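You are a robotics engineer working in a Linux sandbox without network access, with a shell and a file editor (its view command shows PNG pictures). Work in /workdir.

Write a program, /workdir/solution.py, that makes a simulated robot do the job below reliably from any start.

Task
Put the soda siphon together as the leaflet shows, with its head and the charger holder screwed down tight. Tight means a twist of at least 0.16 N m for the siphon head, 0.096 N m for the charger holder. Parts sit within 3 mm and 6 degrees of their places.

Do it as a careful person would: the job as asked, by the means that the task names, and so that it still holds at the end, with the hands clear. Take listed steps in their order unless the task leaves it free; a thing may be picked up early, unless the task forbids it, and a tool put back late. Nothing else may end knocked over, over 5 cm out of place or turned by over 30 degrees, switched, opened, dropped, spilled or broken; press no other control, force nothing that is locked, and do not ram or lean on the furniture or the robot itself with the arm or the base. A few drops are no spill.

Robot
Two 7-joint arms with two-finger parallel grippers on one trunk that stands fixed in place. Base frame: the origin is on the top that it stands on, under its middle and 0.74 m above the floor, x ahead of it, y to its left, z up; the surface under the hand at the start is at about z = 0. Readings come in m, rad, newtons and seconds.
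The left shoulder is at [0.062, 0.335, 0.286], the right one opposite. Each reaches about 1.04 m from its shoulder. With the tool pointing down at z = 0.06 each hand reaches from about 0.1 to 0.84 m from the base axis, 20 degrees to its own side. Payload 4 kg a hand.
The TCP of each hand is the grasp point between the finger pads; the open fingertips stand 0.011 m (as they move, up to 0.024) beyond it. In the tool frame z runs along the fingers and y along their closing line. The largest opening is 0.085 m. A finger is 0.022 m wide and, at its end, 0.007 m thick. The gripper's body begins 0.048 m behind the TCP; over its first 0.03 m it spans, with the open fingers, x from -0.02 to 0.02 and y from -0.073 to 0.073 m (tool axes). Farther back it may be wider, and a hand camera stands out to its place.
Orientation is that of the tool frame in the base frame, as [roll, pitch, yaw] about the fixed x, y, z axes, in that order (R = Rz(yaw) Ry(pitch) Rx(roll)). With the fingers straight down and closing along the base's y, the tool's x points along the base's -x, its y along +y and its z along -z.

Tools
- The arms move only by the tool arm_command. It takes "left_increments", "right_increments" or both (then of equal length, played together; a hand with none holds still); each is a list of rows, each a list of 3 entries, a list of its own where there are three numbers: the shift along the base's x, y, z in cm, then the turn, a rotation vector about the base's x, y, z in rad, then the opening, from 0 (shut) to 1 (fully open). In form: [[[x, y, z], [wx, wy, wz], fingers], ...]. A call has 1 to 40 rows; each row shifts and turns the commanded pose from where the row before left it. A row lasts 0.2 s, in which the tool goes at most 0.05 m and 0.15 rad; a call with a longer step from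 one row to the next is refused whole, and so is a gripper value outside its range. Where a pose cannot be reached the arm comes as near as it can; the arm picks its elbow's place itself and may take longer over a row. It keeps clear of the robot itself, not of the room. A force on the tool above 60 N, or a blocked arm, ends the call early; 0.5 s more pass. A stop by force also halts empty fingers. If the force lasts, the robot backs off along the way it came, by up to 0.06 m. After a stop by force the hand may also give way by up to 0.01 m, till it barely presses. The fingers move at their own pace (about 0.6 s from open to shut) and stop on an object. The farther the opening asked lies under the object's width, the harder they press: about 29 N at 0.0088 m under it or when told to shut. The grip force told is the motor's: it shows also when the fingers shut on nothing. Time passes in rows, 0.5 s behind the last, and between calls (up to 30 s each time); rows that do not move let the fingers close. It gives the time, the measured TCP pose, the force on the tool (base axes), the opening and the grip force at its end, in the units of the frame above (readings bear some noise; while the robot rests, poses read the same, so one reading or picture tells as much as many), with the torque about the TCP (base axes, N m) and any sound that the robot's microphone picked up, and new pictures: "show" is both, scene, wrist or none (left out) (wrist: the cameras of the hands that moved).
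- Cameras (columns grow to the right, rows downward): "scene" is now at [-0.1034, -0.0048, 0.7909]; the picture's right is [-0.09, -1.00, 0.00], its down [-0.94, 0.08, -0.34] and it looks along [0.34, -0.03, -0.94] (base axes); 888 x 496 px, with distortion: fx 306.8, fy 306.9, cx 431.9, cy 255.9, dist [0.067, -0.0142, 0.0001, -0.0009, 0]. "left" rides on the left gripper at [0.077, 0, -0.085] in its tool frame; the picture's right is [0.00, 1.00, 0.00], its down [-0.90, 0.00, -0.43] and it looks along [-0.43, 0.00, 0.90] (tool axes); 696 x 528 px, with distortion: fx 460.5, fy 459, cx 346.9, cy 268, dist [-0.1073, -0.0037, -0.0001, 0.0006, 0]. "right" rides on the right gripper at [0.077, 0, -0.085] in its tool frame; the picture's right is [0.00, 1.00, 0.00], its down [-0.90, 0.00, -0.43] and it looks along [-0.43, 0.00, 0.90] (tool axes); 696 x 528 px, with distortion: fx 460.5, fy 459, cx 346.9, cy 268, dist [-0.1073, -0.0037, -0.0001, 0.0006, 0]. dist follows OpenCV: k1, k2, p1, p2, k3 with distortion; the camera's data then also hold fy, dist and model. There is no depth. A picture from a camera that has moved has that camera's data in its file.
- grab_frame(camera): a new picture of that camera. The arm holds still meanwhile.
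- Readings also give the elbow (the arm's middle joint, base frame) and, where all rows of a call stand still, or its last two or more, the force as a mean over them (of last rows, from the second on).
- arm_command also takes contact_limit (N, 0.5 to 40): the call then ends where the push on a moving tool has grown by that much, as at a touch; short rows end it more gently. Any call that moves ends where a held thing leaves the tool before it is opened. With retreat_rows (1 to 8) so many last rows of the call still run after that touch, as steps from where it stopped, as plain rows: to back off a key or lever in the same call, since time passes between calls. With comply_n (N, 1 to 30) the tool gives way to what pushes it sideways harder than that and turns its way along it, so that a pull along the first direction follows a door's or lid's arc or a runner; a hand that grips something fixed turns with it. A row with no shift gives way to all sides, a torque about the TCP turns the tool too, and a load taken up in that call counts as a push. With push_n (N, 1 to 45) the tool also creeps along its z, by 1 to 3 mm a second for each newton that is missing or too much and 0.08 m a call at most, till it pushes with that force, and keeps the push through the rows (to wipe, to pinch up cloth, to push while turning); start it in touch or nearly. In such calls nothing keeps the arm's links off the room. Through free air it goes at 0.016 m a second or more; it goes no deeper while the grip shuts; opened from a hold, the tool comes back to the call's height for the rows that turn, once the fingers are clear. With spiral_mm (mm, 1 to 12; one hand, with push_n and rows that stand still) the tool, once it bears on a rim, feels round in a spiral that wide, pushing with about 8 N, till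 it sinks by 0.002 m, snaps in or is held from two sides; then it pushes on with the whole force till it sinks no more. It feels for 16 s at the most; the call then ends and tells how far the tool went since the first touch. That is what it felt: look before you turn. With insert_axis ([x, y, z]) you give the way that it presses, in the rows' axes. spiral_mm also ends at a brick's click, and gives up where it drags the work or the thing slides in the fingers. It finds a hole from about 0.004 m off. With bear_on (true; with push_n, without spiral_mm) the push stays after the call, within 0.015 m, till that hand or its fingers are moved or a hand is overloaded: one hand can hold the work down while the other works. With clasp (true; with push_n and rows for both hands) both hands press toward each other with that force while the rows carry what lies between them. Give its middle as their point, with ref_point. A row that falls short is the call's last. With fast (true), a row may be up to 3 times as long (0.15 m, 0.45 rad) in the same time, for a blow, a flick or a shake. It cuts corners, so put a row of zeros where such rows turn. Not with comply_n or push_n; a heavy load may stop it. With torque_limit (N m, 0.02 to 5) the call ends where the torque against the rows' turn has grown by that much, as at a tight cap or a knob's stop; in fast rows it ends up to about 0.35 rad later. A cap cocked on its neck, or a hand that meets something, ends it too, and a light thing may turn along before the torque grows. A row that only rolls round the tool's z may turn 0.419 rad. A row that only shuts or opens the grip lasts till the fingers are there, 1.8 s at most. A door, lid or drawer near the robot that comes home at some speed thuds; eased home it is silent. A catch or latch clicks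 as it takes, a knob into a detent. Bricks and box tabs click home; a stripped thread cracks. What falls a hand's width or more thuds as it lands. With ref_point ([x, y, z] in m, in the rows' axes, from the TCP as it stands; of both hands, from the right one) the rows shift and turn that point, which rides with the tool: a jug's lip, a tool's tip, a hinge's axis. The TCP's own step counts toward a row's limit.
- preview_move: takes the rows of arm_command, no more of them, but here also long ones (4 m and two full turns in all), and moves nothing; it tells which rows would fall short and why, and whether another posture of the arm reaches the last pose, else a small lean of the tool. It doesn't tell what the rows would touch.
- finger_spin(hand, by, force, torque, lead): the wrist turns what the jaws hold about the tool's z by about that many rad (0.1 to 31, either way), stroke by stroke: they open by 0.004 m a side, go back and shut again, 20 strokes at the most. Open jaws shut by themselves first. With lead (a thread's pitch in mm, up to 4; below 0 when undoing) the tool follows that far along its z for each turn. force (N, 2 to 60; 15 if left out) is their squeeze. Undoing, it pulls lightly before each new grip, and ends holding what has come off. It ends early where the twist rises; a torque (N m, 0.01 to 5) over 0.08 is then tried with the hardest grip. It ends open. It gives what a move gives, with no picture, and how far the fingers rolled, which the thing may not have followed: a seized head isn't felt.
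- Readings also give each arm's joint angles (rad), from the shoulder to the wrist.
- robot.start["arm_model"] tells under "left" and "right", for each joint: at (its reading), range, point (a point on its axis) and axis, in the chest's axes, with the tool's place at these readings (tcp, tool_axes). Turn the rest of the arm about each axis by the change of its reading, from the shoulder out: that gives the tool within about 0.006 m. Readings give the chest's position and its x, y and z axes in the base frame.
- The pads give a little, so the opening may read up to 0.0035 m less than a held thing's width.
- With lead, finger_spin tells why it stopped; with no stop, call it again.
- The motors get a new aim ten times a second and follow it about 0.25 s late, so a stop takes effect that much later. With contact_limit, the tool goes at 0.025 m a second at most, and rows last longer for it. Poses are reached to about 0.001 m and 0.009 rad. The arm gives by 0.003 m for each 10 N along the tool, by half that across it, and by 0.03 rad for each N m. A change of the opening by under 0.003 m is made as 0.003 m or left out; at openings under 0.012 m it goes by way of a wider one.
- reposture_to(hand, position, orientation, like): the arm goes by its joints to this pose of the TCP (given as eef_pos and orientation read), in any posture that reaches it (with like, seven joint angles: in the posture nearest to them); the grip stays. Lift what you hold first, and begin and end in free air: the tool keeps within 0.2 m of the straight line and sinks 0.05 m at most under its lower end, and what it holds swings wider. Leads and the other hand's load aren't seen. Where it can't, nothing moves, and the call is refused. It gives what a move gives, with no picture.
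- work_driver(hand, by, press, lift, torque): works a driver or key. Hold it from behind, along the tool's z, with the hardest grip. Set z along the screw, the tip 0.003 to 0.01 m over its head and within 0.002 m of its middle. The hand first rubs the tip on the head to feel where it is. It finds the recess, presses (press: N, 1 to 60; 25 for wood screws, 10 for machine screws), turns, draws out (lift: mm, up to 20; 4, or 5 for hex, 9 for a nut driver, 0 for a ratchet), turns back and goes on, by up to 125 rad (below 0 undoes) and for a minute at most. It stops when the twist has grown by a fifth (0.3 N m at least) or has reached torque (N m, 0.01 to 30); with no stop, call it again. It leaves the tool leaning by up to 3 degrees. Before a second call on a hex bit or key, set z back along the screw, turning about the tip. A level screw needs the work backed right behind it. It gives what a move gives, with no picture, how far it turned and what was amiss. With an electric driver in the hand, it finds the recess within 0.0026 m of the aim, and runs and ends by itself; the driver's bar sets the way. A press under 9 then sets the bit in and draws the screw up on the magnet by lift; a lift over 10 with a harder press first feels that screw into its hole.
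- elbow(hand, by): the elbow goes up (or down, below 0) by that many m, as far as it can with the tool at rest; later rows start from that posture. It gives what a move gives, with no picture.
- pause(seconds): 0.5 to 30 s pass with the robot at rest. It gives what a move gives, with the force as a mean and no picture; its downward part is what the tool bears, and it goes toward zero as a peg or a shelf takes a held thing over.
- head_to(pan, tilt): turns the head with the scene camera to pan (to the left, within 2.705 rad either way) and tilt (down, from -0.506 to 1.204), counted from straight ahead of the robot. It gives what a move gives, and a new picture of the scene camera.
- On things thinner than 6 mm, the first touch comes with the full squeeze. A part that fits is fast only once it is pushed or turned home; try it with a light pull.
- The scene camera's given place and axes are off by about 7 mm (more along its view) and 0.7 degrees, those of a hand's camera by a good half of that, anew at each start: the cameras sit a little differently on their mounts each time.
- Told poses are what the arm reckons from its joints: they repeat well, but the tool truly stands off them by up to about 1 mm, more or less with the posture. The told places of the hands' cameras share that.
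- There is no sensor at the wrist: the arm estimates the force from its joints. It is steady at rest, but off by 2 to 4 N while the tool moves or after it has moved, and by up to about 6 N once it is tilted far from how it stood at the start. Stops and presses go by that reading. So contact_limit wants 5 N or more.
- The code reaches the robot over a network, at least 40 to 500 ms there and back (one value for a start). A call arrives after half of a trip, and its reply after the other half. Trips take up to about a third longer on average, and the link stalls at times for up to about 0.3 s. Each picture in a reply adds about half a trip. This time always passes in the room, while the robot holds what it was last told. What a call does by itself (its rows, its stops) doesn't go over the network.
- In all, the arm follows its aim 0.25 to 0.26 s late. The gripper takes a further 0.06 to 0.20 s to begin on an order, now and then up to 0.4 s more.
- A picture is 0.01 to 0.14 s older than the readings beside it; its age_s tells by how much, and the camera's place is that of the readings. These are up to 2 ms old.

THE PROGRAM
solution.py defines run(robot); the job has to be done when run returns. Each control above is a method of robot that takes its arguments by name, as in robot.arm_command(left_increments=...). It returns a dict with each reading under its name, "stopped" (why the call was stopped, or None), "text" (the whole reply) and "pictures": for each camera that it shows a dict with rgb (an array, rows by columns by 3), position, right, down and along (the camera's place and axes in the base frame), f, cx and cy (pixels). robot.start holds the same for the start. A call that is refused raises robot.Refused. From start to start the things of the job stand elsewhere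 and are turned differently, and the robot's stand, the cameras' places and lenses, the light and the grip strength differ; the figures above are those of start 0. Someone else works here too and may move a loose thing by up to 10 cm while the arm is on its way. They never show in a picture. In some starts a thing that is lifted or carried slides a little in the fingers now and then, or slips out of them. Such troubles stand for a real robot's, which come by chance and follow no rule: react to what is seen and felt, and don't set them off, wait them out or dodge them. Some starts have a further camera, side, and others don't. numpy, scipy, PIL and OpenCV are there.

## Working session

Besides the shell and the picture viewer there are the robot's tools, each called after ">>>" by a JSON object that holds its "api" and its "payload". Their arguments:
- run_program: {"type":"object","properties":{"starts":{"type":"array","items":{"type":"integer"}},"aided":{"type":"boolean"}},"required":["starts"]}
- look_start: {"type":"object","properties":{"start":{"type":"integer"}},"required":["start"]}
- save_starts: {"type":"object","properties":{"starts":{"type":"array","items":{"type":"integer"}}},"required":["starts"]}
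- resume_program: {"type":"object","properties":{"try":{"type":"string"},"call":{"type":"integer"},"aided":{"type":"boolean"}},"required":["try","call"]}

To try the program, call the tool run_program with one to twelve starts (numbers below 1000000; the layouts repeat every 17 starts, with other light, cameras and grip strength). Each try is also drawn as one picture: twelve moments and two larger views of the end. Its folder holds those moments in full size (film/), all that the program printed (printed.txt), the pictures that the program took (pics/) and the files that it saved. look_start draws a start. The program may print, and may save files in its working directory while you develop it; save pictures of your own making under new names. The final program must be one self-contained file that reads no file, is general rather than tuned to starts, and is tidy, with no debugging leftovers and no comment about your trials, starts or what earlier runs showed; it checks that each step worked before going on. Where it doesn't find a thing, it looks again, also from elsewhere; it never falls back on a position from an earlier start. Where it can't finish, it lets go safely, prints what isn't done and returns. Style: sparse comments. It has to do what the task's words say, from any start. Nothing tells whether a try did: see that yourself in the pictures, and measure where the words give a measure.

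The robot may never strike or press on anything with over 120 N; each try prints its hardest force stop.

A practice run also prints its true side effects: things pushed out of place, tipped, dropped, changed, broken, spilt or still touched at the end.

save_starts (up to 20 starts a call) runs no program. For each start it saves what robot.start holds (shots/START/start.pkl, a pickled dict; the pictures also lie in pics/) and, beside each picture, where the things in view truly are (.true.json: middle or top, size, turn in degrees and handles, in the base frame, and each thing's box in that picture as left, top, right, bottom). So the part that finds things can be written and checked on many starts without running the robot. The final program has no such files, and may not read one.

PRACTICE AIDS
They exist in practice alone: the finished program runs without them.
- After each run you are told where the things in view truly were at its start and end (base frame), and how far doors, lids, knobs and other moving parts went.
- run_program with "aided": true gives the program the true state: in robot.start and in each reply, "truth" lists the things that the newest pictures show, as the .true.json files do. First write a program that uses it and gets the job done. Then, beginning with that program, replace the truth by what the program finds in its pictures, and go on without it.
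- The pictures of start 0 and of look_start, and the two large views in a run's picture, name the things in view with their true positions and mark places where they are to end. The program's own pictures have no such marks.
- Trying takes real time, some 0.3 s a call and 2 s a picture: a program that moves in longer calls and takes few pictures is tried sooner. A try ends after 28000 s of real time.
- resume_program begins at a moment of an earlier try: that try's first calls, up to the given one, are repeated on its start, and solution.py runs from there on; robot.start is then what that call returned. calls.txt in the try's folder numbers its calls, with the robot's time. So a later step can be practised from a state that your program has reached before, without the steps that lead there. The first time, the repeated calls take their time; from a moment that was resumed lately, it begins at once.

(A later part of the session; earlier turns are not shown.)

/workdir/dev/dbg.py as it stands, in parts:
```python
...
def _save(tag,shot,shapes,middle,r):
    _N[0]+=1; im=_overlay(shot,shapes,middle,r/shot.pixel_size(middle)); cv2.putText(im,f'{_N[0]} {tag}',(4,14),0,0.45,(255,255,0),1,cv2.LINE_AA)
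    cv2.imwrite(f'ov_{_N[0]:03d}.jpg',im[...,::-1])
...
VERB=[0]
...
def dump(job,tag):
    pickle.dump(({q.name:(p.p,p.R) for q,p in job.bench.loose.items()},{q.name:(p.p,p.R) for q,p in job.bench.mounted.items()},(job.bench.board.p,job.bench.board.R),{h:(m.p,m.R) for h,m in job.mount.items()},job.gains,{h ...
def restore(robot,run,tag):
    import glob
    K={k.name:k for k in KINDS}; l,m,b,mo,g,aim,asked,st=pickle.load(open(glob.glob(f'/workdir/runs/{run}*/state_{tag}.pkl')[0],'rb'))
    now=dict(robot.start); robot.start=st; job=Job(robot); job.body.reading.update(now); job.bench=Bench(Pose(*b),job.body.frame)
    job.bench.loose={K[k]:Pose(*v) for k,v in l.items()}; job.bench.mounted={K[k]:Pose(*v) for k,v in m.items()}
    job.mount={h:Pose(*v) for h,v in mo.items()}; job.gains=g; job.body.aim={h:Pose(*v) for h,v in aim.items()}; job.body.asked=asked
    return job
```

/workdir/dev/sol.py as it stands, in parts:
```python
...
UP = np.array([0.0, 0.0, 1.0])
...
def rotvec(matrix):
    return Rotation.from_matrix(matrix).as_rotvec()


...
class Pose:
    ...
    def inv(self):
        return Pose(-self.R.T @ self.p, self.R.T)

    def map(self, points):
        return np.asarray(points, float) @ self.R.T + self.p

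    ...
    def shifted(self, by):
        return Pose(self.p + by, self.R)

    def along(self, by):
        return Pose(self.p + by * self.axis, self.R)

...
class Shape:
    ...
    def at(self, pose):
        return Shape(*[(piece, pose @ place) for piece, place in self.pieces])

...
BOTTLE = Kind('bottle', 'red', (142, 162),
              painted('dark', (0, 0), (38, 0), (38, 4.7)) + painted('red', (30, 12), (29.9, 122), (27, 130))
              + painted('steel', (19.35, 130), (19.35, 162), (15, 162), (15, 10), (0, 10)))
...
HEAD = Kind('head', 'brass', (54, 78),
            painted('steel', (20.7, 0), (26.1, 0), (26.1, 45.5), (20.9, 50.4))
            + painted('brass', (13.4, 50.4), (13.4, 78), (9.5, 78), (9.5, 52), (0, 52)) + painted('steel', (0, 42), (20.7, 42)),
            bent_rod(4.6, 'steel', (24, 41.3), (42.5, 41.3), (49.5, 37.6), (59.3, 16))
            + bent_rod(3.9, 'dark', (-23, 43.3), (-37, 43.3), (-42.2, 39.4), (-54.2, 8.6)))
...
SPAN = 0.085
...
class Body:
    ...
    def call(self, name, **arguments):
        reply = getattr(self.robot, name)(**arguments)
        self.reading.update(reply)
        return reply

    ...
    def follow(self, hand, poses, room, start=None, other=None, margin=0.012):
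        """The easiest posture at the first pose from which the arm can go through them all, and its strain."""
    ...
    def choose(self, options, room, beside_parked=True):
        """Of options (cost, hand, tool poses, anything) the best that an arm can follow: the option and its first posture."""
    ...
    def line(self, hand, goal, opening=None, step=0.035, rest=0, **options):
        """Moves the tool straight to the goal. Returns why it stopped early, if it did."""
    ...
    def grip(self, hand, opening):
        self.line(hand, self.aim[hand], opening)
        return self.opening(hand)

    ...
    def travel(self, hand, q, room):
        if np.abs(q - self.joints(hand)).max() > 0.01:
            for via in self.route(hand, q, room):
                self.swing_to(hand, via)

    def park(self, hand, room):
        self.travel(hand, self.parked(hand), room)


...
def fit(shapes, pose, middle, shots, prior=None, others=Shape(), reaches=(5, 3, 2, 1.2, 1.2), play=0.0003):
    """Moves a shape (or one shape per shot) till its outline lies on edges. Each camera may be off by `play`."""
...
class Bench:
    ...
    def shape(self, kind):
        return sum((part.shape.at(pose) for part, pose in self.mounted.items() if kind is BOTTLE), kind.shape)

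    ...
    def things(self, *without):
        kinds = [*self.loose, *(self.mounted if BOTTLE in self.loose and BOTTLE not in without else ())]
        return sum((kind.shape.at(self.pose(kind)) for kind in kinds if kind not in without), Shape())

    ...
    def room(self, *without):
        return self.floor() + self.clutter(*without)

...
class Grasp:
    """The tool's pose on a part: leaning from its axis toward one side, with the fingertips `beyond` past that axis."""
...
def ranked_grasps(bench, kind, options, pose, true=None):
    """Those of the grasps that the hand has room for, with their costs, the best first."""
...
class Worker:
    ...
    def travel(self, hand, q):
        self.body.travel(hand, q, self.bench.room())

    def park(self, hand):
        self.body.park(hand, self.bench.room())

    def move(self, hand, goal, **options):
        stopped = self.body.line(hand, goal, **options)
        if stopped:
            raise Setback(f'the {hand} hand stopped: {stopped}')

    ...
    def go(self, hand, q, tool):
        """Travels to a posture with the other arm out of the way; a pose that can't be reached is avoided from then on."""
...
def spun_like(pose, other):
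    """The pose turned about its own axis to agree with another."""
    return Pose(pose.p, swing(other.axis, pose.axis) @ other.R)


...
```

```bash
cd /workdir && cat src/70_grasp.py src/80_work.py src/90_job.py && cat dev/dbg.py dev/x2.py dev/build.sh dev/ov.py
```

```text
# ---------------------------------------------------------------- grasps

PAD_HALF = 0.011


class Grasp:
    """The tool's pose on a part: leaning from its axis toward one side, with the fingertips `beyond` past that axis."""

    def __init__(self, kind, side, lean, beyond, spare, band=None):
        self.kind, self.side, self.lean, self.beyond, self.spare = kind, side, lean, beyond, spare
        low, high = kind.band if band is None else band
        self.width = kind.width_at((low + high) / 2)
        out = heading(side) * np.sign(lean or 1)
        along, across = -np.cos(lean) * UP - np.sin(lean) * heading(side), np.cos(lean) * heading(side) - np.sin(lean) * UP
        inset = 0.0015 + PAD_HALF * abs(np.sin(lean))
        tip = (low + inset if abs(lean) < 1.6 else high - inset) * UP - beyond * out
        self.tool = Pose(tip - fingertip(self.width) * along, frame_about(along, across))
        line = self.tool.unmap(np.linspace(low, high, 25)[:, None] * UP)
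        self.contact = (high - low) * np.mean((np.abs(line[:, 0]) < PAD_HALF - 0.001) & (line[:, 2] < fingertip(self.width) - 0.001))

    @property
    def opening(self):
        return min(SPAN, self.width + self.spare)

    @property
    def placeable(self):
        return -0.5 < self.lean < 1.1

    def way(self, pose):
        """The tool's poses on the way in: overhead, near, and on the part."""
        on = pose @ self.tool
        near = on.along(-0.05)
        return [near.shifted(0.07 * UP), near, on]


def grasps(kind, pose, leans=(0, 12, 25, 35, 45, 60, 75, 90, 110, 135, 155, 180)):
    """Grasps that come from above, with the fingers closing about level."""
    upward = np.arctan2(*pose.R[2, 1::-1]) if abs(pose.axis[2]) < 0.99 else 0.0
    for side in upward + np.radians(np.arange(0, 360, 15)):
        for lean in np.radians(sorted({*leans, *(-a for a in leans if a < 180)})):
            along = pose.R @ (np.cos(lean) * UP + np.sin(lean) * heading(side))
            if along[2] > 0.5 and abs(pose.R[2] @ heading(side + np.pi / 2)) < 0.55:
                for beyond in {0.0, *(round(b * abs(np.sin(lean)), 4) for b in (0.005, 0.011))}:
                    yield from (Grasp(kind, side, lean, beyond, spare) for spare in (0.02, 0.009))


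def clearance(shape, tools, balls):
    points = np.array([tool.map(balls[:, :3]) for tool in tools])
    return shape.distance(points, 0.08) - balls[:, 3]


def ranked_grasps(bench, kind, options, pose, true=None):
    """Those of the grasps that the hand has room for, with their costs, the best first."""
    options = [grasp for grasp in options if grasp.contact > 0.0035]
    floor, clutter, own = bench.floor(), bench.clutter(kind), bench.shape(kind).at(true or pose)
    ranked = {}
    for spare in {grasp.spare for grasp in options}:
        group = [grasp for grasp in options if grasp.spare == spare]
        ways = [grasp.way(pose) for grasp in group]
        shut, wide = hand_balls(group[0].width + 0.003), hand_balls(group[0].opening)
        slack = np.where(wide[:, 3] > 0, 0.004, 0.0)
        passing = [[way[2].toward(way[1], share) for way in ways] for share in (0, 0.3, 0.6, 1)]
        passing += [[way[1].toward(way[0], share) for way in ways] for share in (0.5, 1)]
        ground = np.minimum(clearance(floor, passing[0], shut) - slack, clearance(floor, passing[0], wide) - slack).min(axis=1)
        around = np.min([(clearance(clutter, tools, wide) - slack).min(axis=1) for tools in passing], axis=0)
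        itself = np.min([clearance(own, passing[0], shut).min(axis=1)] + [clearance(own, tools, wide).min(axis=1) for tools in passing], axis=0)
        for grasp, way, under, beside, on in zip(group, ways, ground, around, itself):
            if under > 0.0005 and beside > 0.002 and on > 0.0005:
                cost = (1.2 * abs(grasp.lean) + 3 * (not grasp.placeable) + 1.2 * abs(way[2].R[2, 1]) + 60 * max(0.014 - beside, 0)
                        + 0.3 * (spare < 0.015) + max(1 - grasp.contact / min(0.018, 0.7 * np.ptp(kind.band)), 0)
                        + 3 * max(0.72 + way[2].axis[2], 0))
                if cost < ranked.get((grasp.side, grasp.lean), (np.inf,))[0]:
                    ranked[grasp.side, grasp.lean] = cost, grasp
    return sorted(ranked.values(), key=lambda entry: entry[0])


# ---------------------------------------------------------------- looking and handling

class Worker:
    """Looks at parts, picks them up and puts them down."""

    def __init__(self, robot):
        self.body = Body(robot)
        self.bench = None
        self.mount = {hand: MOUNT for hand in HANDS}
        self.gains = {}
        self.held = {}
        self.failed = []
        self.random = np.random.default_rng(0)

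    def picture(self, camera):
        return self.body.robot.grab_frame(camera=camera)['pictures'][camera]

    def shot(self, camera):
        body, picture = self.body, self.picture(camera)
        eye, screen, tool = told_eye(picture), body.screen('left') + body.screen('right'), None
        if camera in HANDS:
            tool = eye @ MOUNT.inv()
            eye, screen = tool @ self.mount[camera], screen + finger_screen(body.opening(camera)).at(tool)
        shot = Shot(picture, eye, screen, tool)
        shot.gains = self.gains.get(camera, shot.gains)
        return shot

    def travel(self, hand, q):
        self.body.travel(hand, q, self.bench.room())

    def park(self, hand):
        self.body.park(hand, self.bench.room())

    def move(self, hand, goal, **options):
        stopped = self.body.line(hand, goal, **options)
        if stopped:
            raise Setback(f'the {hand} hand stopped: {stopped}')

    def view(self, point, distance, slants=(0, 0.3, 0.6), bearings=np.arange(8) * np.pi / 4, hands=HANDS, above=0.0):
        """Brings a hand's camera to look at a point, and returns that hand."""
        room, options = self.bench.room(), []
        for slant in slants:
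            for bearing in bearings if slant else [0]:
                back = np.cos(slant) * UP + np.sin(slant) * heading(bearing)
                if self.bench.clutter().hides(point + distance * back, (point + 0.07 * back)[None])[0]:
                    continue
                for roll in np.arange(8) * np.pi / 4:
                    eye = Pose(point + distance * back, frame_about(-back, heading(roll)) @ turn([-0.1, 0, 0]))
                    tool = eye @ MOUNT.inv()
                    if clearance(room, [tool], hand_balls(SPAN)).min() > 0.03 and tool.p[2] > above:
                        cost = 2 * abs(slant - slants[0]) + 1.5 * (1 + tool.axis[2])
                        options += [(cost + self.penalty(hand, tool), hand, [tool], None) for hand in hands]
        option, q = self.body.choose(options, room)
        if option is None:
            raise Setback('no place to look from')
        hand = option[1]
        self.go(hand, q, option[2][0])
        return hand

    def penalty(self, hand, tool):
        return sum(1.5 * (hand == other and np.linalg.norm(rotvec(tool.R @ pose.R.T)) < 0.5 and np.linalg.norm(tool.p - pose.p) < 0.06)
                   for other, pose in self.failed)

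    def go(self, hand, q, tool):
        """Travels to a posture with the other arm out of the way; a pose that can't be reached is avoided from then on."""
        try:
            if OTHER[hand] not in self.held:
                self.park(OTHER[hand])
            self.travel(hand, q)
        except Setback:
            self.failed.append((hand, tool))
            raise

    def calibrate(self, hand):
        pictures, openings = [], []
        for opening in (0.0, 0.04, SPAN):
            openings.append(self.body.grip(hand, opening))
            pictures.append(self.picture(hand))
        mount, support = calibrate(pictures, openings)
        if support > 0.55:
            self.mount[hand] = mount
        return support > 0.55

    def survey(self):
        """Finds the board, calibrates the hands' cameras over it, and looks the table over."""
        for pan in (None, 0.0, 0.4, -0.4):
            if pan is not None:
                self.body.call('head_to', pan=pan, tilt=1.2)
            shot = self.shot('scene')
            board = find_board(shot)
            if board:
                break
        else:
            raise Setback('the work board is not in sight')
        self.bench = bench = Bench(board, self.body.frame)
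        bench.fit_board([shot], (8, 5, 3, 2))
        self.gains['scene'] = bench.white_balance([shot])
        shots = {hand: [] for hand in HANDS}
        for hand, side in (('left', 1), ('right', -1)):
            for x, y in ((0.0, 0.1), (-0.02, 0.33), (-0.18, 0.3), (-0.18, 0.08)):
                self.view(bench.board.map([x, side * y, 0]), 0.4, hands=[hand], above=0.25)
                if self.mount[hand] is MOUNT and not self.calibrate(hand):
                    continue
                shots[hand].append(self.shot(hand))
            if not shots[hand]:
                raise Setback(f'the {hand} camera does not show the fingers')
        bench.fit_board(shots['left'] + shots['right'], (20, 12, 8, 5, 3, 2, 1.2))
        for hand in HANDS:
            self.gains[hand] = bench.white_balance(shots[hand])
            for shot in shots[hand]:
                shot.gains = self.gains[hand]
        bench.spot(KINDS, shots['left'] + shots['right'])

    def missing(self):
        holding = [kind for kind, _, _ in self.held.values()]
        return [kind for kind in KINDS if kind not in (*self.bench.loose, *self.bench.mounted, *holding)]

    def search(self, kind, near=None):
        """Looks for a part from more and more places, beginning where it was last."""
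        bench = self.bench
        places = [bench.board.map([x, y, 0]) for y in np.arange(-0.5, 0.51, 0.2) for x in (0.15, -0.05, -0.25)]
        if near is not None:
            places = [near * [1, 1, 0]] + sorted(places, key=lambda place: np.linalg.norm(place - near))
        for slants, seen in (((0, 0.3, 0.6), 0.7), ((0.5, 0.3), 0.45)):
            for place in places:
                try:
                    hand = self.view(place, 0.4, slants, above=0.25, hands=[hand for hand in HANDS if hand not in self.held])
                except Setback:
                    continue
                bench.spot(self.missing(), [self.shot(hand)], seen=seen)
                if kind in bench.loose:
                    return
        raise Setback(f'the {kind.name} is not to be found')

    def follow_part(self, kind, hand, earlier):
        """A new look at a loose part; it is forgotten if it is no longer there."""
        shot = self.shot(hand)
        moved = self.bench.track(kind, shot, earlier)
        if moved is None:
            self.last_seen = self.bench.loose.pop(kind).p
            self.bench.spot([kind], [shot])
            raise Setback(f'the {kind.name} is not where it was')
        earlier.append(shot)
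        return moved

    def reach(self, kind, options, hands=HANDS, rise=0.0):
        """Brings an open hand to a part by the best of some grasps, looking at it on the way. Returns the hand and the grasp."""
        bench, body = self.bench, self.body
        pose = bench.pose(kind)
        ranked = ranked_grasps(bench, kind, options(pose), pose)
        option, q = body.choose([(cost + self.penalty(hand, grasp.way(pose)[0]), hand, grasp.way(pose), grasp)
                                 for cost, grasp in ranked for hand in hands], bench.room())
        if option is None:
            raise Setback(f'the {kind.name} is out of reach')
        _, hand, way, grasp = option
        self.go(hand, q, way[0])
        shots = []
        for stage in (1, 2):
            self.follow_part(kind, hand, shots)
            now = bench.pose(kind)
            if np.linalg.norm(now.map(kind.body.middle) - pose.map(kind.body.middle)) > 0.012 or angle_between(now.axis, pose.axis) > 0.35:
                raise Setback(f'the {kind.name} has moved')
            now = spun_like(now, pose)
            if not ranked_grasps(bench, kind, [grasp], now, bench.pose(kind)):
                raise Setback(f'no room at the {kind.name}')
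            if stage == 1:
                self.move(hand, grasp.way(now)[1], opening=grasp.opening)
            else:
                self.move(hand, grasp.way(now)[2].along(-0.025), step=0.02)
                self.move(hand, grasp.way(now)[2], step=0.004, contact_limit=8)
        return hand, grasp

    def pick(self, kind):
        bench, body = self.bench, self.body
        hand, grasp = self.reach(kind, lambda pose: list(grasps(kind, pose)))
        on, pose = body.aim[hand], bench.loose[kind]
        width = body.grip(hand, grasp.width - (0.005 if kind is SEAL else 0.009))
        if not grasp.width - 0.0046 < width < grasp.width + 0.002:
            body.grip(hand, grasp.opening)
            self.move(hand, on.along(-0.06))
            raise Setback(f'the fingers missed the {kind.name}')
        del bench.loose[kind]
        self.last_seen = pose.p
        self.hold(hand, kind, grasp, on.inv() @ pose)
        stand = STANDS.at(bench.board).distance(pose.map([[0, 0, 0.01]]))[0] < 0
        self.move(hand, on.shifted(0.07 * pose.axis if stand else 0.012 * UP), step=0.012)
        self.move(hand, on.along(-0.05).shifted(0.07 * UP), step=0.02)
        self.check_hold(hand, self.shot(hand))
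        return hand

    def hold(self, hand, kind, grasp, pose):
        self.held[hand] = kind, grasp, pose
        self.body.load[hand] = pose.map(kind.hull[::max(1, len(kind.hull) // 80)])

    def let_go(self, hand, opening):
        self.body.grip(hand, opening)
        self.held.pop(hand, None)
        self.body.load[hand] = np.empty((0, 3))

    def check_hold(self, hand, shot):
        """Measures how the part sits in the fingers."""
        kind, grasp, before = self.held[hand]
        shot, middle, shape = shot.within(shot.tool), kind.body.middle, self.bench.shape(kind)
        grip = np.array([0, 0, kind.band.mean()])

        def prior(pose):
            return np.r_[(pose.map(grip) - before.map(grip) * [1, 0, 1]) / [0.002, 0.0003, 0.002], pose.axis[1] / 0.02,
                         rotvec(pose.R @ before.R.T) / 0.1]
        start = before.shifted(-before.map(grip)[1] * NORTH)
        best = fit(shape, start, middle, [shot], prior)
        if best.support < 0.6:
            slides = lattice(EAST, UP, 0.015, 0.0007)
            tries = [slide_search(shot, shape, start.turned(turn(a * NORTH), start.map(grip)), middle, slides, Shape())
                     for a in np.arange(-0.8, 0.81, 0.04)]
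            for _, pose in sorted(tries, key=lambda entry: -entry[0])[:4]:
                best = max(best, fit(shape, pose, middle, [shot], prior), key=lambda found: found.support)
        if best.support < 0.35 or self.body.reading[hand + '_finger_force'] < 1:
            raise Setback(f'the {kind.name} is not in the fingers')
        self.hold(hand, kind, grasp, best.pose)
        return best.pose


def spun_like(pose, other):
    """The pose turned about its own axis to agree with another."""
    return Pose(pose.p, swing(other.axis, pose.axis) @ other.R)


# ---------------------------------------------------------------- the job

# For each part: what it goes onto, the heights of its lower end at which it is lined up, and its seat (mm, bottle frame).
FITS = {
    COLLAR: (BOTTLE, (185, 167), 130), SLEEVE: (BOTTLE, (185, 167), 120), TUBE: (SLEEVE, (190, 175), 16),
    SEAL: (TUBE, (200, 185), 170), HEAD: (BOTTLE, (205, 185, 166), 150), CHARGER: (HEAD, (250, 232), 190),
    HOLDER: (HEAD, (280, 262, 232), 215),
}


class Job(Worker):
    def see_target(self, kind, hand):
        """Measures, in one picture, the held part and what it is to go onto. Returns both poses."""
        bench, shot = self.bench, self.shot(hand)
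        held = shot.tool @ self.check_hold(hand, shot)
        shot.screen = shot.screen + kind.shape.at(held)
        before = bench.loose[BOTTLE]
        top = np.array([0, 0, BOTTLE.height])

        def standing(pose):
            return np.r_[(pose.map(top) - before.map(top)) / [0.003, 0.003, 0.0007], pose.axis[:2] / 0.004]
        found = fit(bench.shape(BOTTLE), before, top, [shot], standing)
        if found.support < 0.35:
            raise Setback('the bottle is not where it was')
        bench.loose[BOTTLE] = found.pose
        onto = FITS[kind][0]
        rough = bench.pose(onto)
        mouth = np.array([0, 0, onto.height])
        others = bench.things(onto) if onto is not BOTTLE else sum((part.shape.at(bench.pose(part)) for part in bench.mounted), Shape())

        def near(pose):
            return np.r_[(pose.map(mouth) - rough.map(mouth)) / 0.0006, rotvec(pose.R @ rough.R.T) / 0.005]
        target = fit(onto.shape, rough, mouth, [shot], near, others, (3, 2, 1.2, 1.2)).pose
        return shot.tool.inv() @ held, target, shot.tool

    def seat(self, kind, hand):
        bench, body = self.bench, self.body
        onto, stations, seat = FITS[kind]
        _, grasp, held = self.held[hand]
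        bottle, room = bench.loose[BOTTLE], bench.room()
        options = []
        for spin in np.arange(16) * np.pi / 8:
            way = [bottle @ Pose(z / 1000 * UP, turn(spin * UP)) @ held.inv() for z in (stations[0] + 15, stations[-1], seat)]
            options.append((self.penalty(hand, way[0]), hand, way, spin))
        option, q = body.choose(options, room)
        if option is None:
            raise Setback('the bottle is out of reach')
        self.go(hand, q, option[2][0])

        def lined_up(z):
            held, target, tool = self.see_target(kind, hand)
            now, bottle = tool @ held, bench.loose[BOTTLE]
            mouth = target.map([0, 0, onto.height])
            part = spun_like(Pose(mouth + (z / 1000 - bottle.unmap(mouth)[2]) * bottle.axis, bottle.R), now)
            print('   off', np.round(bottle.R.T @ (now.p - part.p) * 1000, 2), 'tilt', np.round(np.degrees(angle_between(now.axis, part.axis)), 2))
            return part @ now.inv() @ body.aim[hand]
        for z in stations:
            self.move(hand, lined_up(z), step=0.01)
        goal = lined_up(stations[-1])
        self.move(hand, goal, step=0.004)
        down = -bench.loose[BOTTLE].axis
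        depth = (stations[-1] - seat) / 1000
        stopped = body.line(hand, goal.shifted(min(depth, 0.012) * down), step=0.0015, contact_limit=6)
        if not stopped and depth > 0.012:
            stopped = body.line(hand, goal.shifted((depth - 0.001) * down), step=0.004, contact_limit=6)
        left = depth - (body.pose(hand).p - goal.p) @ down
        print('   stopped', stopped, 'left', round(left * 1000, 1), 'F', body.force(hand))
        part = body.pose(hand) @ self.held[hand][2]
        self.let_go(hand, grasp.width + 0.012)
        bench.mounted[kind] = bench.loose[BOTTLE].inv() @ part
        self.move(hand, body.aim[hand].along(-0.04), step=0.015)
        shot = self.shot(hand)
        found = fit(kind.shape, part, kind.body.middle, [shot], lambda p: np.r_[(p.p - part.p) / [0.001, 0.001, 0.004]], bench.things(kind))
        bench.mounted[kind] = bench.loose[BOTTLE].inv() @ found.pose
        print('   sits', np.round(bench.mounted[kind].p * 1000, 1), np.degrees(angle_between(bench.mounted[kind].axis, UP)).round(1), round(found.support, 2))
        self.move(hand, body.aim[hand].shifted(0.05 * UP))

import pickle,time,sys
np.set_printoptions(precision=3,suppress=True,linewidth=170)
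_N=[0]; _fit=fit; _LOG=[]
def _overlay(shot,shapes,middle,half,size=360,others=Shape()):
    c=shot.project(middle); z=size/(2*half); M=np.array([[z,0,size/2-z*c[0]],[0,z,size/2-z*c[1]]])
    im=cv2.warpAffine((255*(np.clip(shot.rgb,0,255)/255)**0.8).astype(np.uint8),M,(size,size),flags=cv2.INTER_CUBIC)
    for sh,col in zip(shapes,[(255,0,255),(0,255,255),(255,255,0)]*5):
        uv=shot.outline(sh,middle,others,pixels=max(1.5,7/z))[1]
        for u in uv@M[:,:2].T+M[:,2]: cv2.circle(im,(int(round(u[0]*16)),int(round(u[1]*16))),12,col,-1,cv2.LINE_AA,4)
    return im
def _save(tag,shot,shapes,middle,r):
    _N[0]+=1; im=_overlay(shot,shapes,middle,r/shot.pixel_size(middle)); cv2.putText(im,f'{_N[0]} {tag}',(4,14),0,0.45,(255,255,0),1,cv2.LINE_AA)
    cv2.imwrite(f'ov_{_N[0]:03d}.jpg',im[...,::-1])
def _wrap(cls,name,after=None,before=None):
    f=getattr(cls,name)
    def g(self,*a,**k):
        if before: before(self,*a,**k)
        r=f(self,*a,**k)
        if after: after(self,r,*a,**k)
        return r
    setattr(cls,name,g)
def _shot(self,r,camera): self._last=r; self.bench and setattr(self.bench,'_last',r)
_wrap(Worker,'shot',_shot)
def _track(self,r,kind,shot,*a):
    p=self.loose[kind]; _save(f'track {kind.name} {r and round(r*1000,1)}',shot,[self.shape(kind).at(p)],p.map(kind.body.middle),kind.body.bound*1.4)
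_wrap(Bench,'track',_track)
def _hold(self,r,hand,shot):
    k=self.held[hand][0]; p=shot.tool@r; print('   held',k.name,r.map([0,0,k.band.mean()])*1000,np.degrees(np.arctan2(r.axis[0],-r.axis[2])).round(1),np.degrees(r.axis[1]).round(1),'w',self.body.opening(hand),self.body.reading[hand+'_finger_force'])
    _save(f'held {k.name}',shot,[k.shape.at(p)]+([self.bench.shape(BOTTLE).at(self.bench.loose[BOTTLE])] if BOTTLE in self.bench.loose else []),p.map(k.body.middle*0.3),max(0.04,k.body.bound*1.2))
_wrap(Worker,'check_hold',_hold)
def _reach(self,r,kind,*a,**k): g=r[1]; print('  reach',kind.name,r[0],'lean',np.degrees(g.lean).round(),'beyond',g.beyond,'spare',g.spare,'t',self.body.reading['clock'])
_wrap(Worker,'reach',_reach)
def _line(self,r,hand,goal,*a,**k):
    if VERB[0]:
        p=self.pose(hand); print('      line',hand[0],'err',((p.p-goal.p)*1000).round(2),(rotvec(p.R@goal.R.T)*1000).round(1),r,'F',self.force(hand),'M',self.reading[hand+'_moment'],'w',self.opening(hand),self.reading[hand+'_finger_force'],'t',self.reading['clock'])
VERB=[0]
_wrap(Body,'line',_line)
def dump(job,tag):
    pickle.dump(({q.name:(p.p,p.R) for q,p in job.bench.loose.items()},{q.name:(p.p,p.R) for q,p in job.bench.mounted.items()},(job.bench.board.p,job.bench.board.R),{h:(m.p,m.R) for h,m in job.mount.items()},job.gains,{h:(job.body.aim[h].p,job.body.aim[h].R) for h in HANDS},job.body.asked,job.body.robot.start['arm_model'] and {k:v for k,v in job.body.robot.start.items() if k not in('pictures','truth')}),open(f'state_{tag}.pkl','wb')); print('DUMP',tag,job.body.reading['clock'])
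def restore(robot,run,tag):
    import glob
    K={k.name:k for k in KINDS}; l,m,b,mo,g,aim,asked,st=pickle.load(open(glob.glob(f'/workdir/runs/{run}*/state_{tag}.pkl')[0],'rb'))
    now=dict(robot.start); robot.start=st; job=Job(robot); job.body.reading.update(now); job.bench=Bench(Pose(*b),job.body.frame)
    job.bench.loose={K[k]:Pose(*v) for k,v in l.items()}; job.bench.mounted={K[k]:Pose(*v) for k,v in m.items()}
    job.mount={h:Pose(*v) for h,v in mo.items()}; job.gains=g; job.body.aim={h:Pose(*v) for h,v in aim.items()}; job.body.asked=asked
    return job

def run(robot):
    job=Job(robot); t0=time.time()
    job.survey(); VERB[0]=1
    for k in KINDS[1:6]:
        for i in range(4):
            try:
                if k not in job.bench.loose: job.search(k,getattr(job,'last_seen',None))
                h=job.pick(k); job.seat(k,h); break
            except Setback as e:
                print('SETBACK',e)
                if job.held: return
        dump(job,k.name)
    print('done')
#!/bin/bash
cd /workdir; cat src/*.py > dev/sol.py
cat dev/sol.py "$@" > solution.py
import sys,glob,cv2,numpy as np
d=sorted(glob.glob(f'/workdir/runs/{sys.argv[1]}*'))[0]; a,b=int(sys.argv[2]),int(sys.argv[3]); cols=int(sys.argv[4]) if len(sys.argv)>4 else 5
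fs=sorted(glob.glob(d+'/ov_*.jpg')); fs=fs[a:b] if a<0 and b else fs[a:] if a<0 else fs[max(a-1,0):b]
ims=[cv2.imread(f) for f in fs]
while len(ims)%cols: ims.append(ims[0]*0)
cv2.imwrite('/workdir/pics/a.png',np.vstack([np.hstack(ims[i:i+cols]) for i in range(0,len(ims),cols)]))
```

```bash
cd /workdir && ls runs runs/012_start10 | head -120 && tail -12 runs/012_start10/calls.txt && tail -30 runs/012_start10/printed.txt
```

```text
runs:
002_start1
003_start0
004_start4
005_start4
006_start4
007_start0
008_start1
008_start2
008_start3
008_start5
009_start10
009_start11
009_start12
009_start13
009_start14
009_start15
009_start16
009_start4
009_start6
009_start7
009_start8
009_start9
010_start10
010_start3
010_start4
011_start4
012_start10
012_start4

runs/012_start10:
calls.txt
film
film.png
ov_001.jpg
ov_002.jpg
ov_003.jpg
ov_004.jpg
ov_005.jpg
ov_006.jpg
ov_007.jpg
ov_008.jpg
ov_009.jpg
ov_010.jpg
ov_011.jpg
ov_012.jpg
ov_013.jpg
ov_014.jpg
ov_015.jpg
ov_016.jpg
ov_017.jpg
ov_018.jpg
ov_019.jpg
ov_020.jpg
ov_021.jpg
ov_022.jpg
ov_023.jpg
ov_024.jpg
ov_025.jpg
ov_026.jpg
ov_027.jpg
ov_028.jpg
ov_029.jpg
ov_030.jpg
ov_031.jpg
pics
printed.txt
solution.py
state_collar.pkl
state_head.pkl
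state_seal.pkl
state_sleeve.pkl
state_tube.pkl
157 257.5 s grab_frame
158 259.1 s arm_command
159 259.3 s grab_frame
160 260.7 s arm_command
161 261.0 s grab_frame
162 262.2 s arm_command
163 264.8 s arm_command
164 265.7 s arm_command
165 267.9 s arm_command
166 269.4 s arm_command
167 269.7 s grab_frame
168 271.0 s arm_command
DUMP seal 230.1
      line r err [-0.24 -0.55 -0.38] [-6.4  0.4 -1.6] None F [ 1.8  0.8 -0.4] M [-0.2, 0.21, 0.08] w 0.0483 0.1 t 236.7
      line r err [-0.11 -0.14 -0.45] [-2.   0.6 -2.3] None F [ 1.3 -0.2 -0.5] M [-0.23, 0.21, 0.09] w 0.0483 0.0 t 239.1
      line r err [-0.45  0.05 -0.8 ] [-2.   0.6 -2.3] None F [2.1 0.1 0.8] M [0.02, 0.33, 0.04] w 0.0483 0.0 t 241.3
  reach head right lean 60.0 beyond 0.0043 spare 0.02 t 241.3
      line r err [-0.55  0.35 -0.9 ] [-1.1  1.  -2.3] None F [2.2 0.1 1.2] M [0.08, 0.33, 0.05] w 0.0269 20.6 t 242.6
      line r err [ 0.15 -0.25 -0.2 ] [ 0.8  1.8 -2.3] None F [ 4.3  0.  -1.1] M [0.04, 0.59, -0.33] w 0.0269 20.3 t 243.8
      line r err [ 0.32 -0.14 -0.4 ] [ 0.8  1.8 -2.3] None F [ 2.6 -0.5 -2. ] M [0.1, 0.38, -0.11] w 0.0269 20.1 t 245.8
   held head [ 1.995  0.005 18.631] -59.7 0.7 w 0.0269 20.1
   held head [ 1.839  0.054 19.628] -60.5 0.6 w 0.0269 20.2
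   off [ 0.87 -0.58 13.26] tilt 0.71
      line r err [-0.12 -0.47 -0.1 ] [-5.4  0.2  2.2] None F [ 2.8 -0.3 -1.2] M [-0.01, 0.32, 0.07] w 0.0269 20.5 t 257.2
   held head [ 1.84   0.083 19.621] -60.4 0.7 w 0.0269 20.5
   off [ 0.35 -0.63 20.03] tilt 0.25
      line r err [ 0.31 -0.08 -0.71] [-2.4 -0.8  2.7] None F [ 1.  -0.3 -1.4] M [-0.07, 0.15, 0.2] w 0.0269 20.1 t 259.1
   held head [ 1.877  0.115 19.494] -60.4 0.7 w 0.0269 20.1
   off [-0.36  0.44 19.86] tilt 0.13
      line r err [-0.12 -0.33 -0.49] [-2.7 -2.   0.6] None F [ 1.1  0.2 -2.3] M [-0.06, 0.04, 0.03] w 0.0269 20.1 t 260.7
   held head [ 1.851  0.103 19.567] -60.5 0.7 w 0.0269 20.1
   off [-0.5  -0.19 -0.1 ] tilt 0.2
      line r err [ 0.3  -0.45  0.29] [ 1.1 -4.1  0.3] None F [ 1.   0.8 -2. ] M [-0.08, 0.08, -0.08] w 0.0269 20.6 t 262.2
      line r err [-0.28 -0.05  1.49] [-1.1 -6.7  1.7] None F [3.1 1.8 3.1] M [-0.31, 0.27, 0.02] w 0.0269 19.7 t 264.8
      line r err [0.23 0.65 4.19] [ 0.8 -9.2 -0.9] None F [2.6 1.9 8. ] M [-0.33, 0.17, 0.05] w 0.0269 19.8 t 265.7
   stopped None left 5.2 F [2.6 1.9 8. ]
      line r err [0.33 0.75 4.09] [-0.2 -9.   0.3] None F [1.9 0.6 0.1] M [-0.19, 0.16, 0.08] w 0.0393 0.1 t 267.9
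      line r err [-0.26 -0.14  0.48] [-1.2  0.6 -0.8] None F [2.5 0.1 0. ] M [-0.12, 0.21, -0.11] w 0.0393 0.1 t 269.4
   sits [  0.5   1.3 155.9] 0.6 0.63
      line r err [-0.16 -0.54  0.28] [-1.5  1.7  0.4] None F [2.4 1.1 0.7] M [-0.15, 0.22, -0.11] w 0.0393 0.1 t 271.0
DUMP head 271.0
done
```

View /workdir/runs/012_start10/film.png

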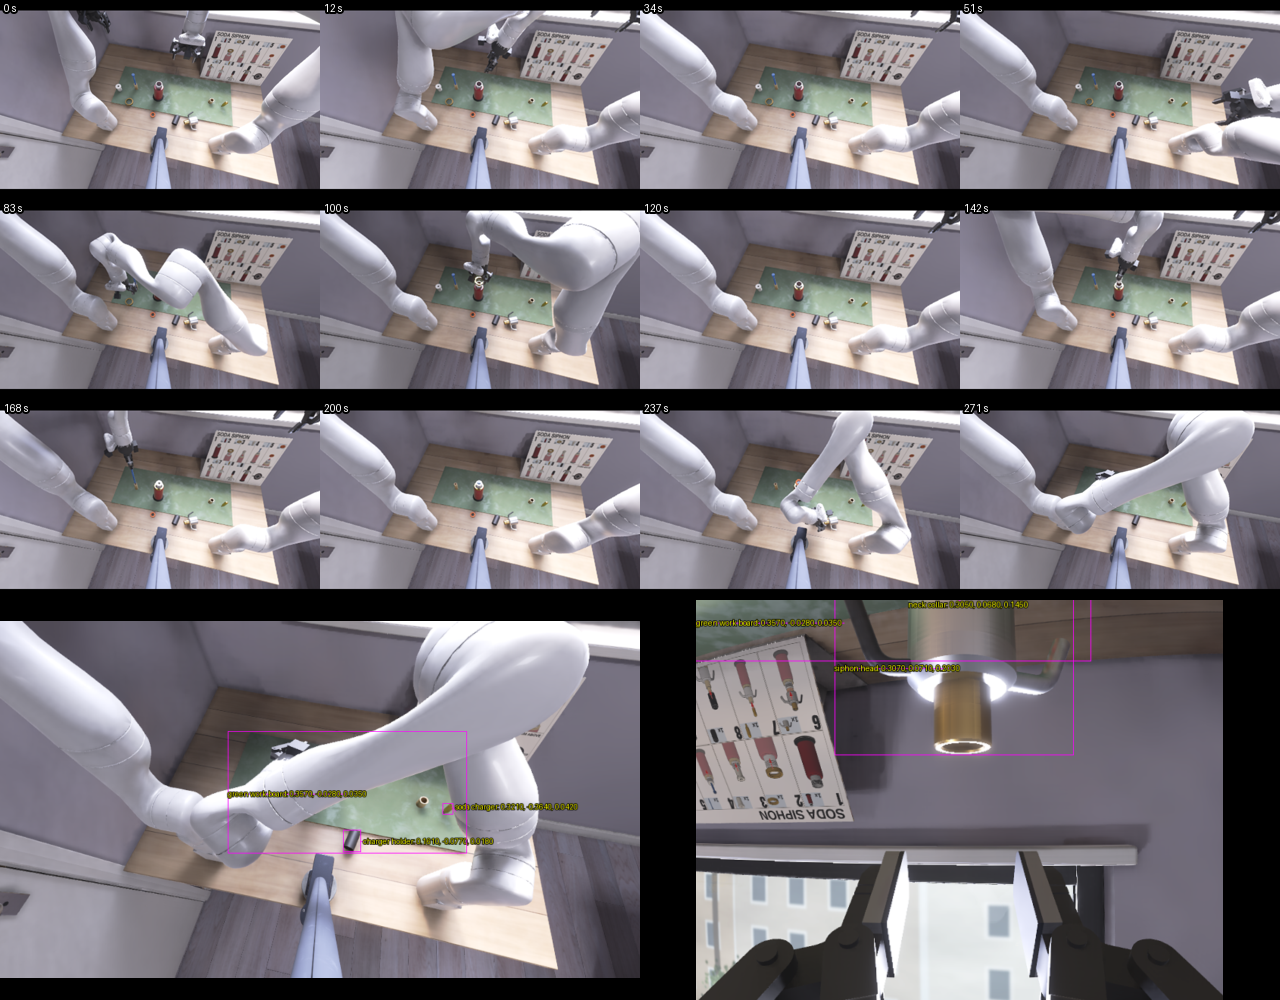

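```bash
cd /workdir && cat > dev/x3.py <<'EOF'

def truth(job,names=('siphon head','siphon bottle','rubber seal','soda charger','charger holder')):
    r=job.body.robot.grab_frame(camera='scene')
    t=r.get('truth') or []
    t=t.values() if isinstance(t,dict) else t
    print('TRUTH',[x for x in t][:0] , str([x for x in t if any(n in str(x) for n in names)])[:900])
def run(robot):
    job=restore(robot,'012_start10','head'); b=job.body; bench=job.bench; VERB[0]=1
    job.park('right')
    pose=bench.loose[BOTTLE]
    opts=[Grasp(BOTTLE,s,np.radians(l),0.012,0.025,(0.07,0.11)) for s in np.radians(np.arange(0,360,15)) for l in (60,70,80)]
    ranked=ranked_grasps(bench,BOTTLE,opts,pose)
    print(len(ranked))
    option,q=b.choose([(c,'left',g.way(pose),g) for c,g in ranked],bench.room())
    _,hand,way,g=option; print(np.degrees([g.side,g.lean]))
    b.grip(hand,SPAN)
    job.go(hand,q,way[0]); job.move(hand,way[1]); job.move(hand,way[2],step=0.01,contact_limit=8)
    b.grip(hand,0.05)
    job.held[hand]=BOTTLE,g,way[2].inv()@pose
    pose=bench.pose(HEAD)
    opts=[Grasp(HEAD,s,0,0,0.02) for s in np.radians(np.arange(0,360,15))]
    best=[]
    for g in opts:
        w=g.way(pose); q,c=b.follow('right',w,bench.room()); best.append((c+ (0 if q is None else abs(q[6]+0.5)),q,w,g))
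    c,q,w,g=min(best,key=lambda e:e[0]); print(c,q)
    job.travel('right',q); job.move('right',w[1],opening=g.opening)
    shot=job.shot('right')
    f=fit(HEAD.shape,pose,np.array([0,0,0.07]),[shot],lambda p:np.r_[(p.p-pose.p)/0.001,rotvec(p.R@pose.R.T)/[0.02,0.02,0.1]],bench.things(HEAD))
    print(f.support,f.pose.p-pose.p); _save('head',shot,[HEAD.shape.at(f.pose)],f.pose.map([0,0,0.05]),0.07)
    top=f.pose.map([0,0,0.068])
    up=spun_like(Pose(top-0.068*UP,np.eye(3)),pose)
    job.move('right',g.way(up)[2].shifted(0.004*UP),step=0.01,contact_limit=8)
    dump(job,'ready'); truth(job)
    for i in range(4):
        r=b.call('finger_spin',hand='right',by=6.3,force=15,torque=0.25,lead=3.0); print(r['text']); b.aim['right']=b.pose('right'); truth(job)
        if r['stopped']: break
    b.line('right',b.aim['right'].along(-0.05),opening=0.05)
    shot=job.shot('right'); dump(job,'spun')
EOF
dev/build.sh dev/dbg.py dev/x3.py
```

```text
(no output)
```

>>> {"api": "resume_program", "payload": {"try": "012_start10", "call": 168, "aided": true}}

```text
start 10: the program ran to its end; ended at 317 s after 17 calls; force stops 0; side effects: siphon bottle is still touched; siphon head is still touched; picture: runs/013_start10/film.png
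truly, at the start (base frame, m): siphon bottle middle [0.305, 0.067, 0.09], turned 149.0 degrees; neck collar middle [0.223, 0.251, 0.015], turned -27.0 degrees; level sleeve middle [0.302, 0.343, 0.034], turned 28.0 degrees; riser tube middle [0.337, 0.232, 0.091], turned -90.0 degrees; rubber seal middle [0.168, 0.076, 0.005], turned -65.0 degrees; soda charger middle [0.321, -0.364, 0.042], turned 127.0 degrees; siphon head middle [0.164, -0.165, 0.025], turned -155.0 degrees; charger holder middle [0.161, -0.077, 0.018], turned -14.0 degrees; green work board middle [0.357, -0.028, 0.035], turned -90.0 degrees
truly, at the end (base frame, m): siphon bottle middle [0.305, 0.067, 0.09], turned 149.0 degrees; neck collar middle [0.306, 0.067, 0.145], turned -50.0 degrees; soda charger middle [0.321, -0.364, 0.042], turned 127.0 degrees; siphon head middle [0.308, 0.07, 0.203], turned 45.0 degrees; green work board middle [0.357, -0.028, 0.035], turned -90.0 degrees
-2.2  1.2] None F [-0.4  0.7  2.4] M [-0.55, 0.0, -0.03] w 0.0853 0.2 t 292.0
      line l err [-0.69  0.1  -0.45] [ 1.1 -3.1 -0.4] None F [-1.4  2.5  2.1] M [-0.54, -0.09, -0.05] w 0.0596 22.5 t 293.3
2.3091889860171713 [ 0.384  0.756 -1.501  1.186  0.786  1.807 -0.377]
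      line r err [-0.3   0.36 -0.21] [-2.2  0.1  2.2] None F [1.8 0.6 0.9] M [-0.03, 0.23, 0.06] w 0.0473 0.0 t 299.3
0.6438324913609048 [-0.    -0.002 -0.   ]
      line r err [-0.4   0.04 -0.37] [1.1 3.4 0.2] None F [0.6 0.1 0.8] M [-0.06, -0.01, 0.13] w 0.0473 0.0 t 302.4
DUMP ready 302.4
TRUTH [] [{'name': 'siphon bottle', 'centre': [0.305, 0.067, 0.09], 'size': [0.076, 0.076, 0.162], 'yaw': 150.0, 'tilt': 0, 'foot_top_z': [0.009, 0.171]}, {'name': 'soda charger', 'centre': [0.321, -0.364, 0.042], 'size': [0.018, 0.018, 0.065], 'yaw': 127.0, 'tilt': 0, 'foot_top_z': [0.009, 0.074]}, {'name': 'siphon head', 'centre': [0.307, 0.07, 0.203], 'size': [0.122, 0.052, 0.078], 'yaw': 55.0, 'tilt': 0, 'foot_top_z': [0.164, 0.242]}]
clock: 314.5
left_eef_pos: [0.3008, 0.0645, 0.098]
left_orientation: [3.142, 1.054, -2.543]
left_contact_force: [-1.7, 0.4, 1.0]
left_mean force: [-1.6, 0.44, 1.04]
left_moment: [-0.15, -0.42, -0.03]
left_opening: 0.0596
left_finger_force: 23.5
left_joint angles: [1.237, 0.949, -0.421, 1.948, 1.075, 1.487, 0.089]
left_elbow: [0.177, 0.0099, 0.533]
right_eef_pos: [0.3058, 0.0669, 0.2459]
right_orientation: [-3.138, 0.002, 1.04]
right_contact_force: [2.1, 0.2, 1.6]
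right_mean force: [2.11, 0.2, 1.5]
right_moment: [-0.06, 0.33, 0.03]
right_opening: 0.0407
right_finger_force: 0.1
right_joint angles: [0.332, 0.785, -1.318, 1.487, 0.757, 1.452, -0.621]
right_elbow: [0.3399, -0.244, 0.588]
chest position: [0.0001, 0.0001, 0.2857]
chest axes: [[1.0, 0.0, 0.0], [0.0, 1.0, 0.0], [0.0, 0.0, 1.0]]
head pan, tilt: [0.199, 1.145]
fingers rolled: 0.192
strokes: 2
stopped: the twist at the wrist rose to the torque asked for
TRUTH [] [{'name': 'siphon bottle', 'centre': [0.305, 0.067, 0.09], 'size': [0.076, 0.076, 0.162], 'yaw': 149.0, 'tilt': 0, 'foot_top_z': [0.009, 0.171]}, {'name': 'soda charger', 'centre': [0.321, -0.364, 0.042], 'size': [0.018, 0.018, 0.065], 'yaw': 127.0, 'tilt': 0, 'foot_top_z': [0.009, 0.074]}, {'name': 'siphon head', 'centre': [0.308, 0.07, 0.203], 'size': [0.122, 0.052, 0.078], 'yaw': 45.0, 'tilt': 0, 'foot_top_z': [0.164, 0.242]}]
      line r err [0.79 0.   0.5 ] [ 1.7 -1.  -0. ] None F [1.1 0.6 0.9] M [-0.18, 0.1, 0.0] w 0.05 0.1 t 316.1
DUMP spun 316.1
```

```bash
cd /workdir && cat runs/013_start10/calls.txt | tail -20; ls runs/013_start10 runs/013_start10/pics pics | head -80; head -12 runs/013_start10/printed.txt
```

```text
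166 268.1 s arm_command
167 268.3 s grab_frame
168 269.7 s arm_command
169 274.0 s reposture_to
170 275.7 s arm_command
171 276.7 s reposture_to
172 286.6 s reposture_to
173 288.0 s reposture_to
174 289.2 s arm_command
175 292.0 s arm_command
176 293.3 s arm_command
177 298.2 s reposture_to
178 299.3 s arm_command
179 299.6 s grab_frame
180 302.4 s arm_command
181 302.7 s grab_frame
182 314.5 s finger_spin
183 314.8 s grab_frame
184 316.1 s arm_command
185 316.3 s grab_frame
pics:
a.png
b.png
leaf0.png
leaf1.png
sheet0.png
sheet1.png
sheet2.png

runs/013_start10:
calls.txt
film
film.png
ov_001.jpg
pics
printed.txt
solution.py
state_ready.pkl
state_spun.pkl

runs/013_start10/pics:
212_right.json
212_right.png
215_scene.json
215_scene.png
217_scene.json
217_scene.png
219_right.json
219_right.png
31
[225.  60.]
      line l err [-0.23 -0.16 -0.07] [-2.6 -0.9 -3.9] None F [ 0.3  0.8 -1. ] M [-0.1, -0.01, -0.2] w 0.0853 0.1 t 275.7
      line l err [-0.14 -0.14 -0.11] [ 4.  -4.7  1.2] None F [-0.6  0.9  3.8] M [-0.59, 0.11, -0.11] w 0.0853 0.1 t 289.2
      line l err [-0.59 -0.1  -0.35] [ 2.4 -2.2  1.2] None F [-0.4  0.7  2.4] M [-0.55, 0.0, -0.03] w 0.0853 0.2 t 292.0
      line l err [-0.69  0.1  -0.45] [ 1.1 -3.1 -0.4] None F [-1.4  2.5  2.1] M [-0.54, -0.09, -0.05] w 0.0596 22.5 t 293.3
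2.3091889860171713 [ 0.384  0.756 -1.501  1.186  0.786  1.807 -0.377]
      line r err [-0.3   0.36 -0.21] [-2.2  0.1  2.2] None F [1.8 0.6 0.9] M [-0.03, 0.23, 0.06] w 0.0473 0.0 t 299.3
0.6438324913609048 [-0.    -0.002 -0.   ]
      line r err [-0.4   0.04 -0.37] [1.1 3.4 0.2] None F [0.6 0.1 0.8] M [-0.06, -0.01, 0.13] w 0.0473 0.0 t 302.4
DUMP ready 302.4
TRUTH [] [{'name': 'siphon bottle', 'centre': [0.305, 0.067, 0.09], 'size': [0.076, 0.076, 0.162], 'yaw': 150.0, 'tilt': 0, 'foot_top_z': [0.009, 0.171]}, {'name': 'soda charger', 'centre': [0.321, -0.364, 0.042], 'size': [0.018, 0.018, 0.065], 'yaw': 127.0, 'tilt': 0, 'foot_top_z': [0.009, 0.074]}, {'name': 'siphon head', 'centre': [0.307, 0.07, 0.203], 'size': [0.122, 0.052, 0.078], 'yaw': 55.0, 'tilt': 0, 'foot_top_z': [0.164, 0.242]}]
```

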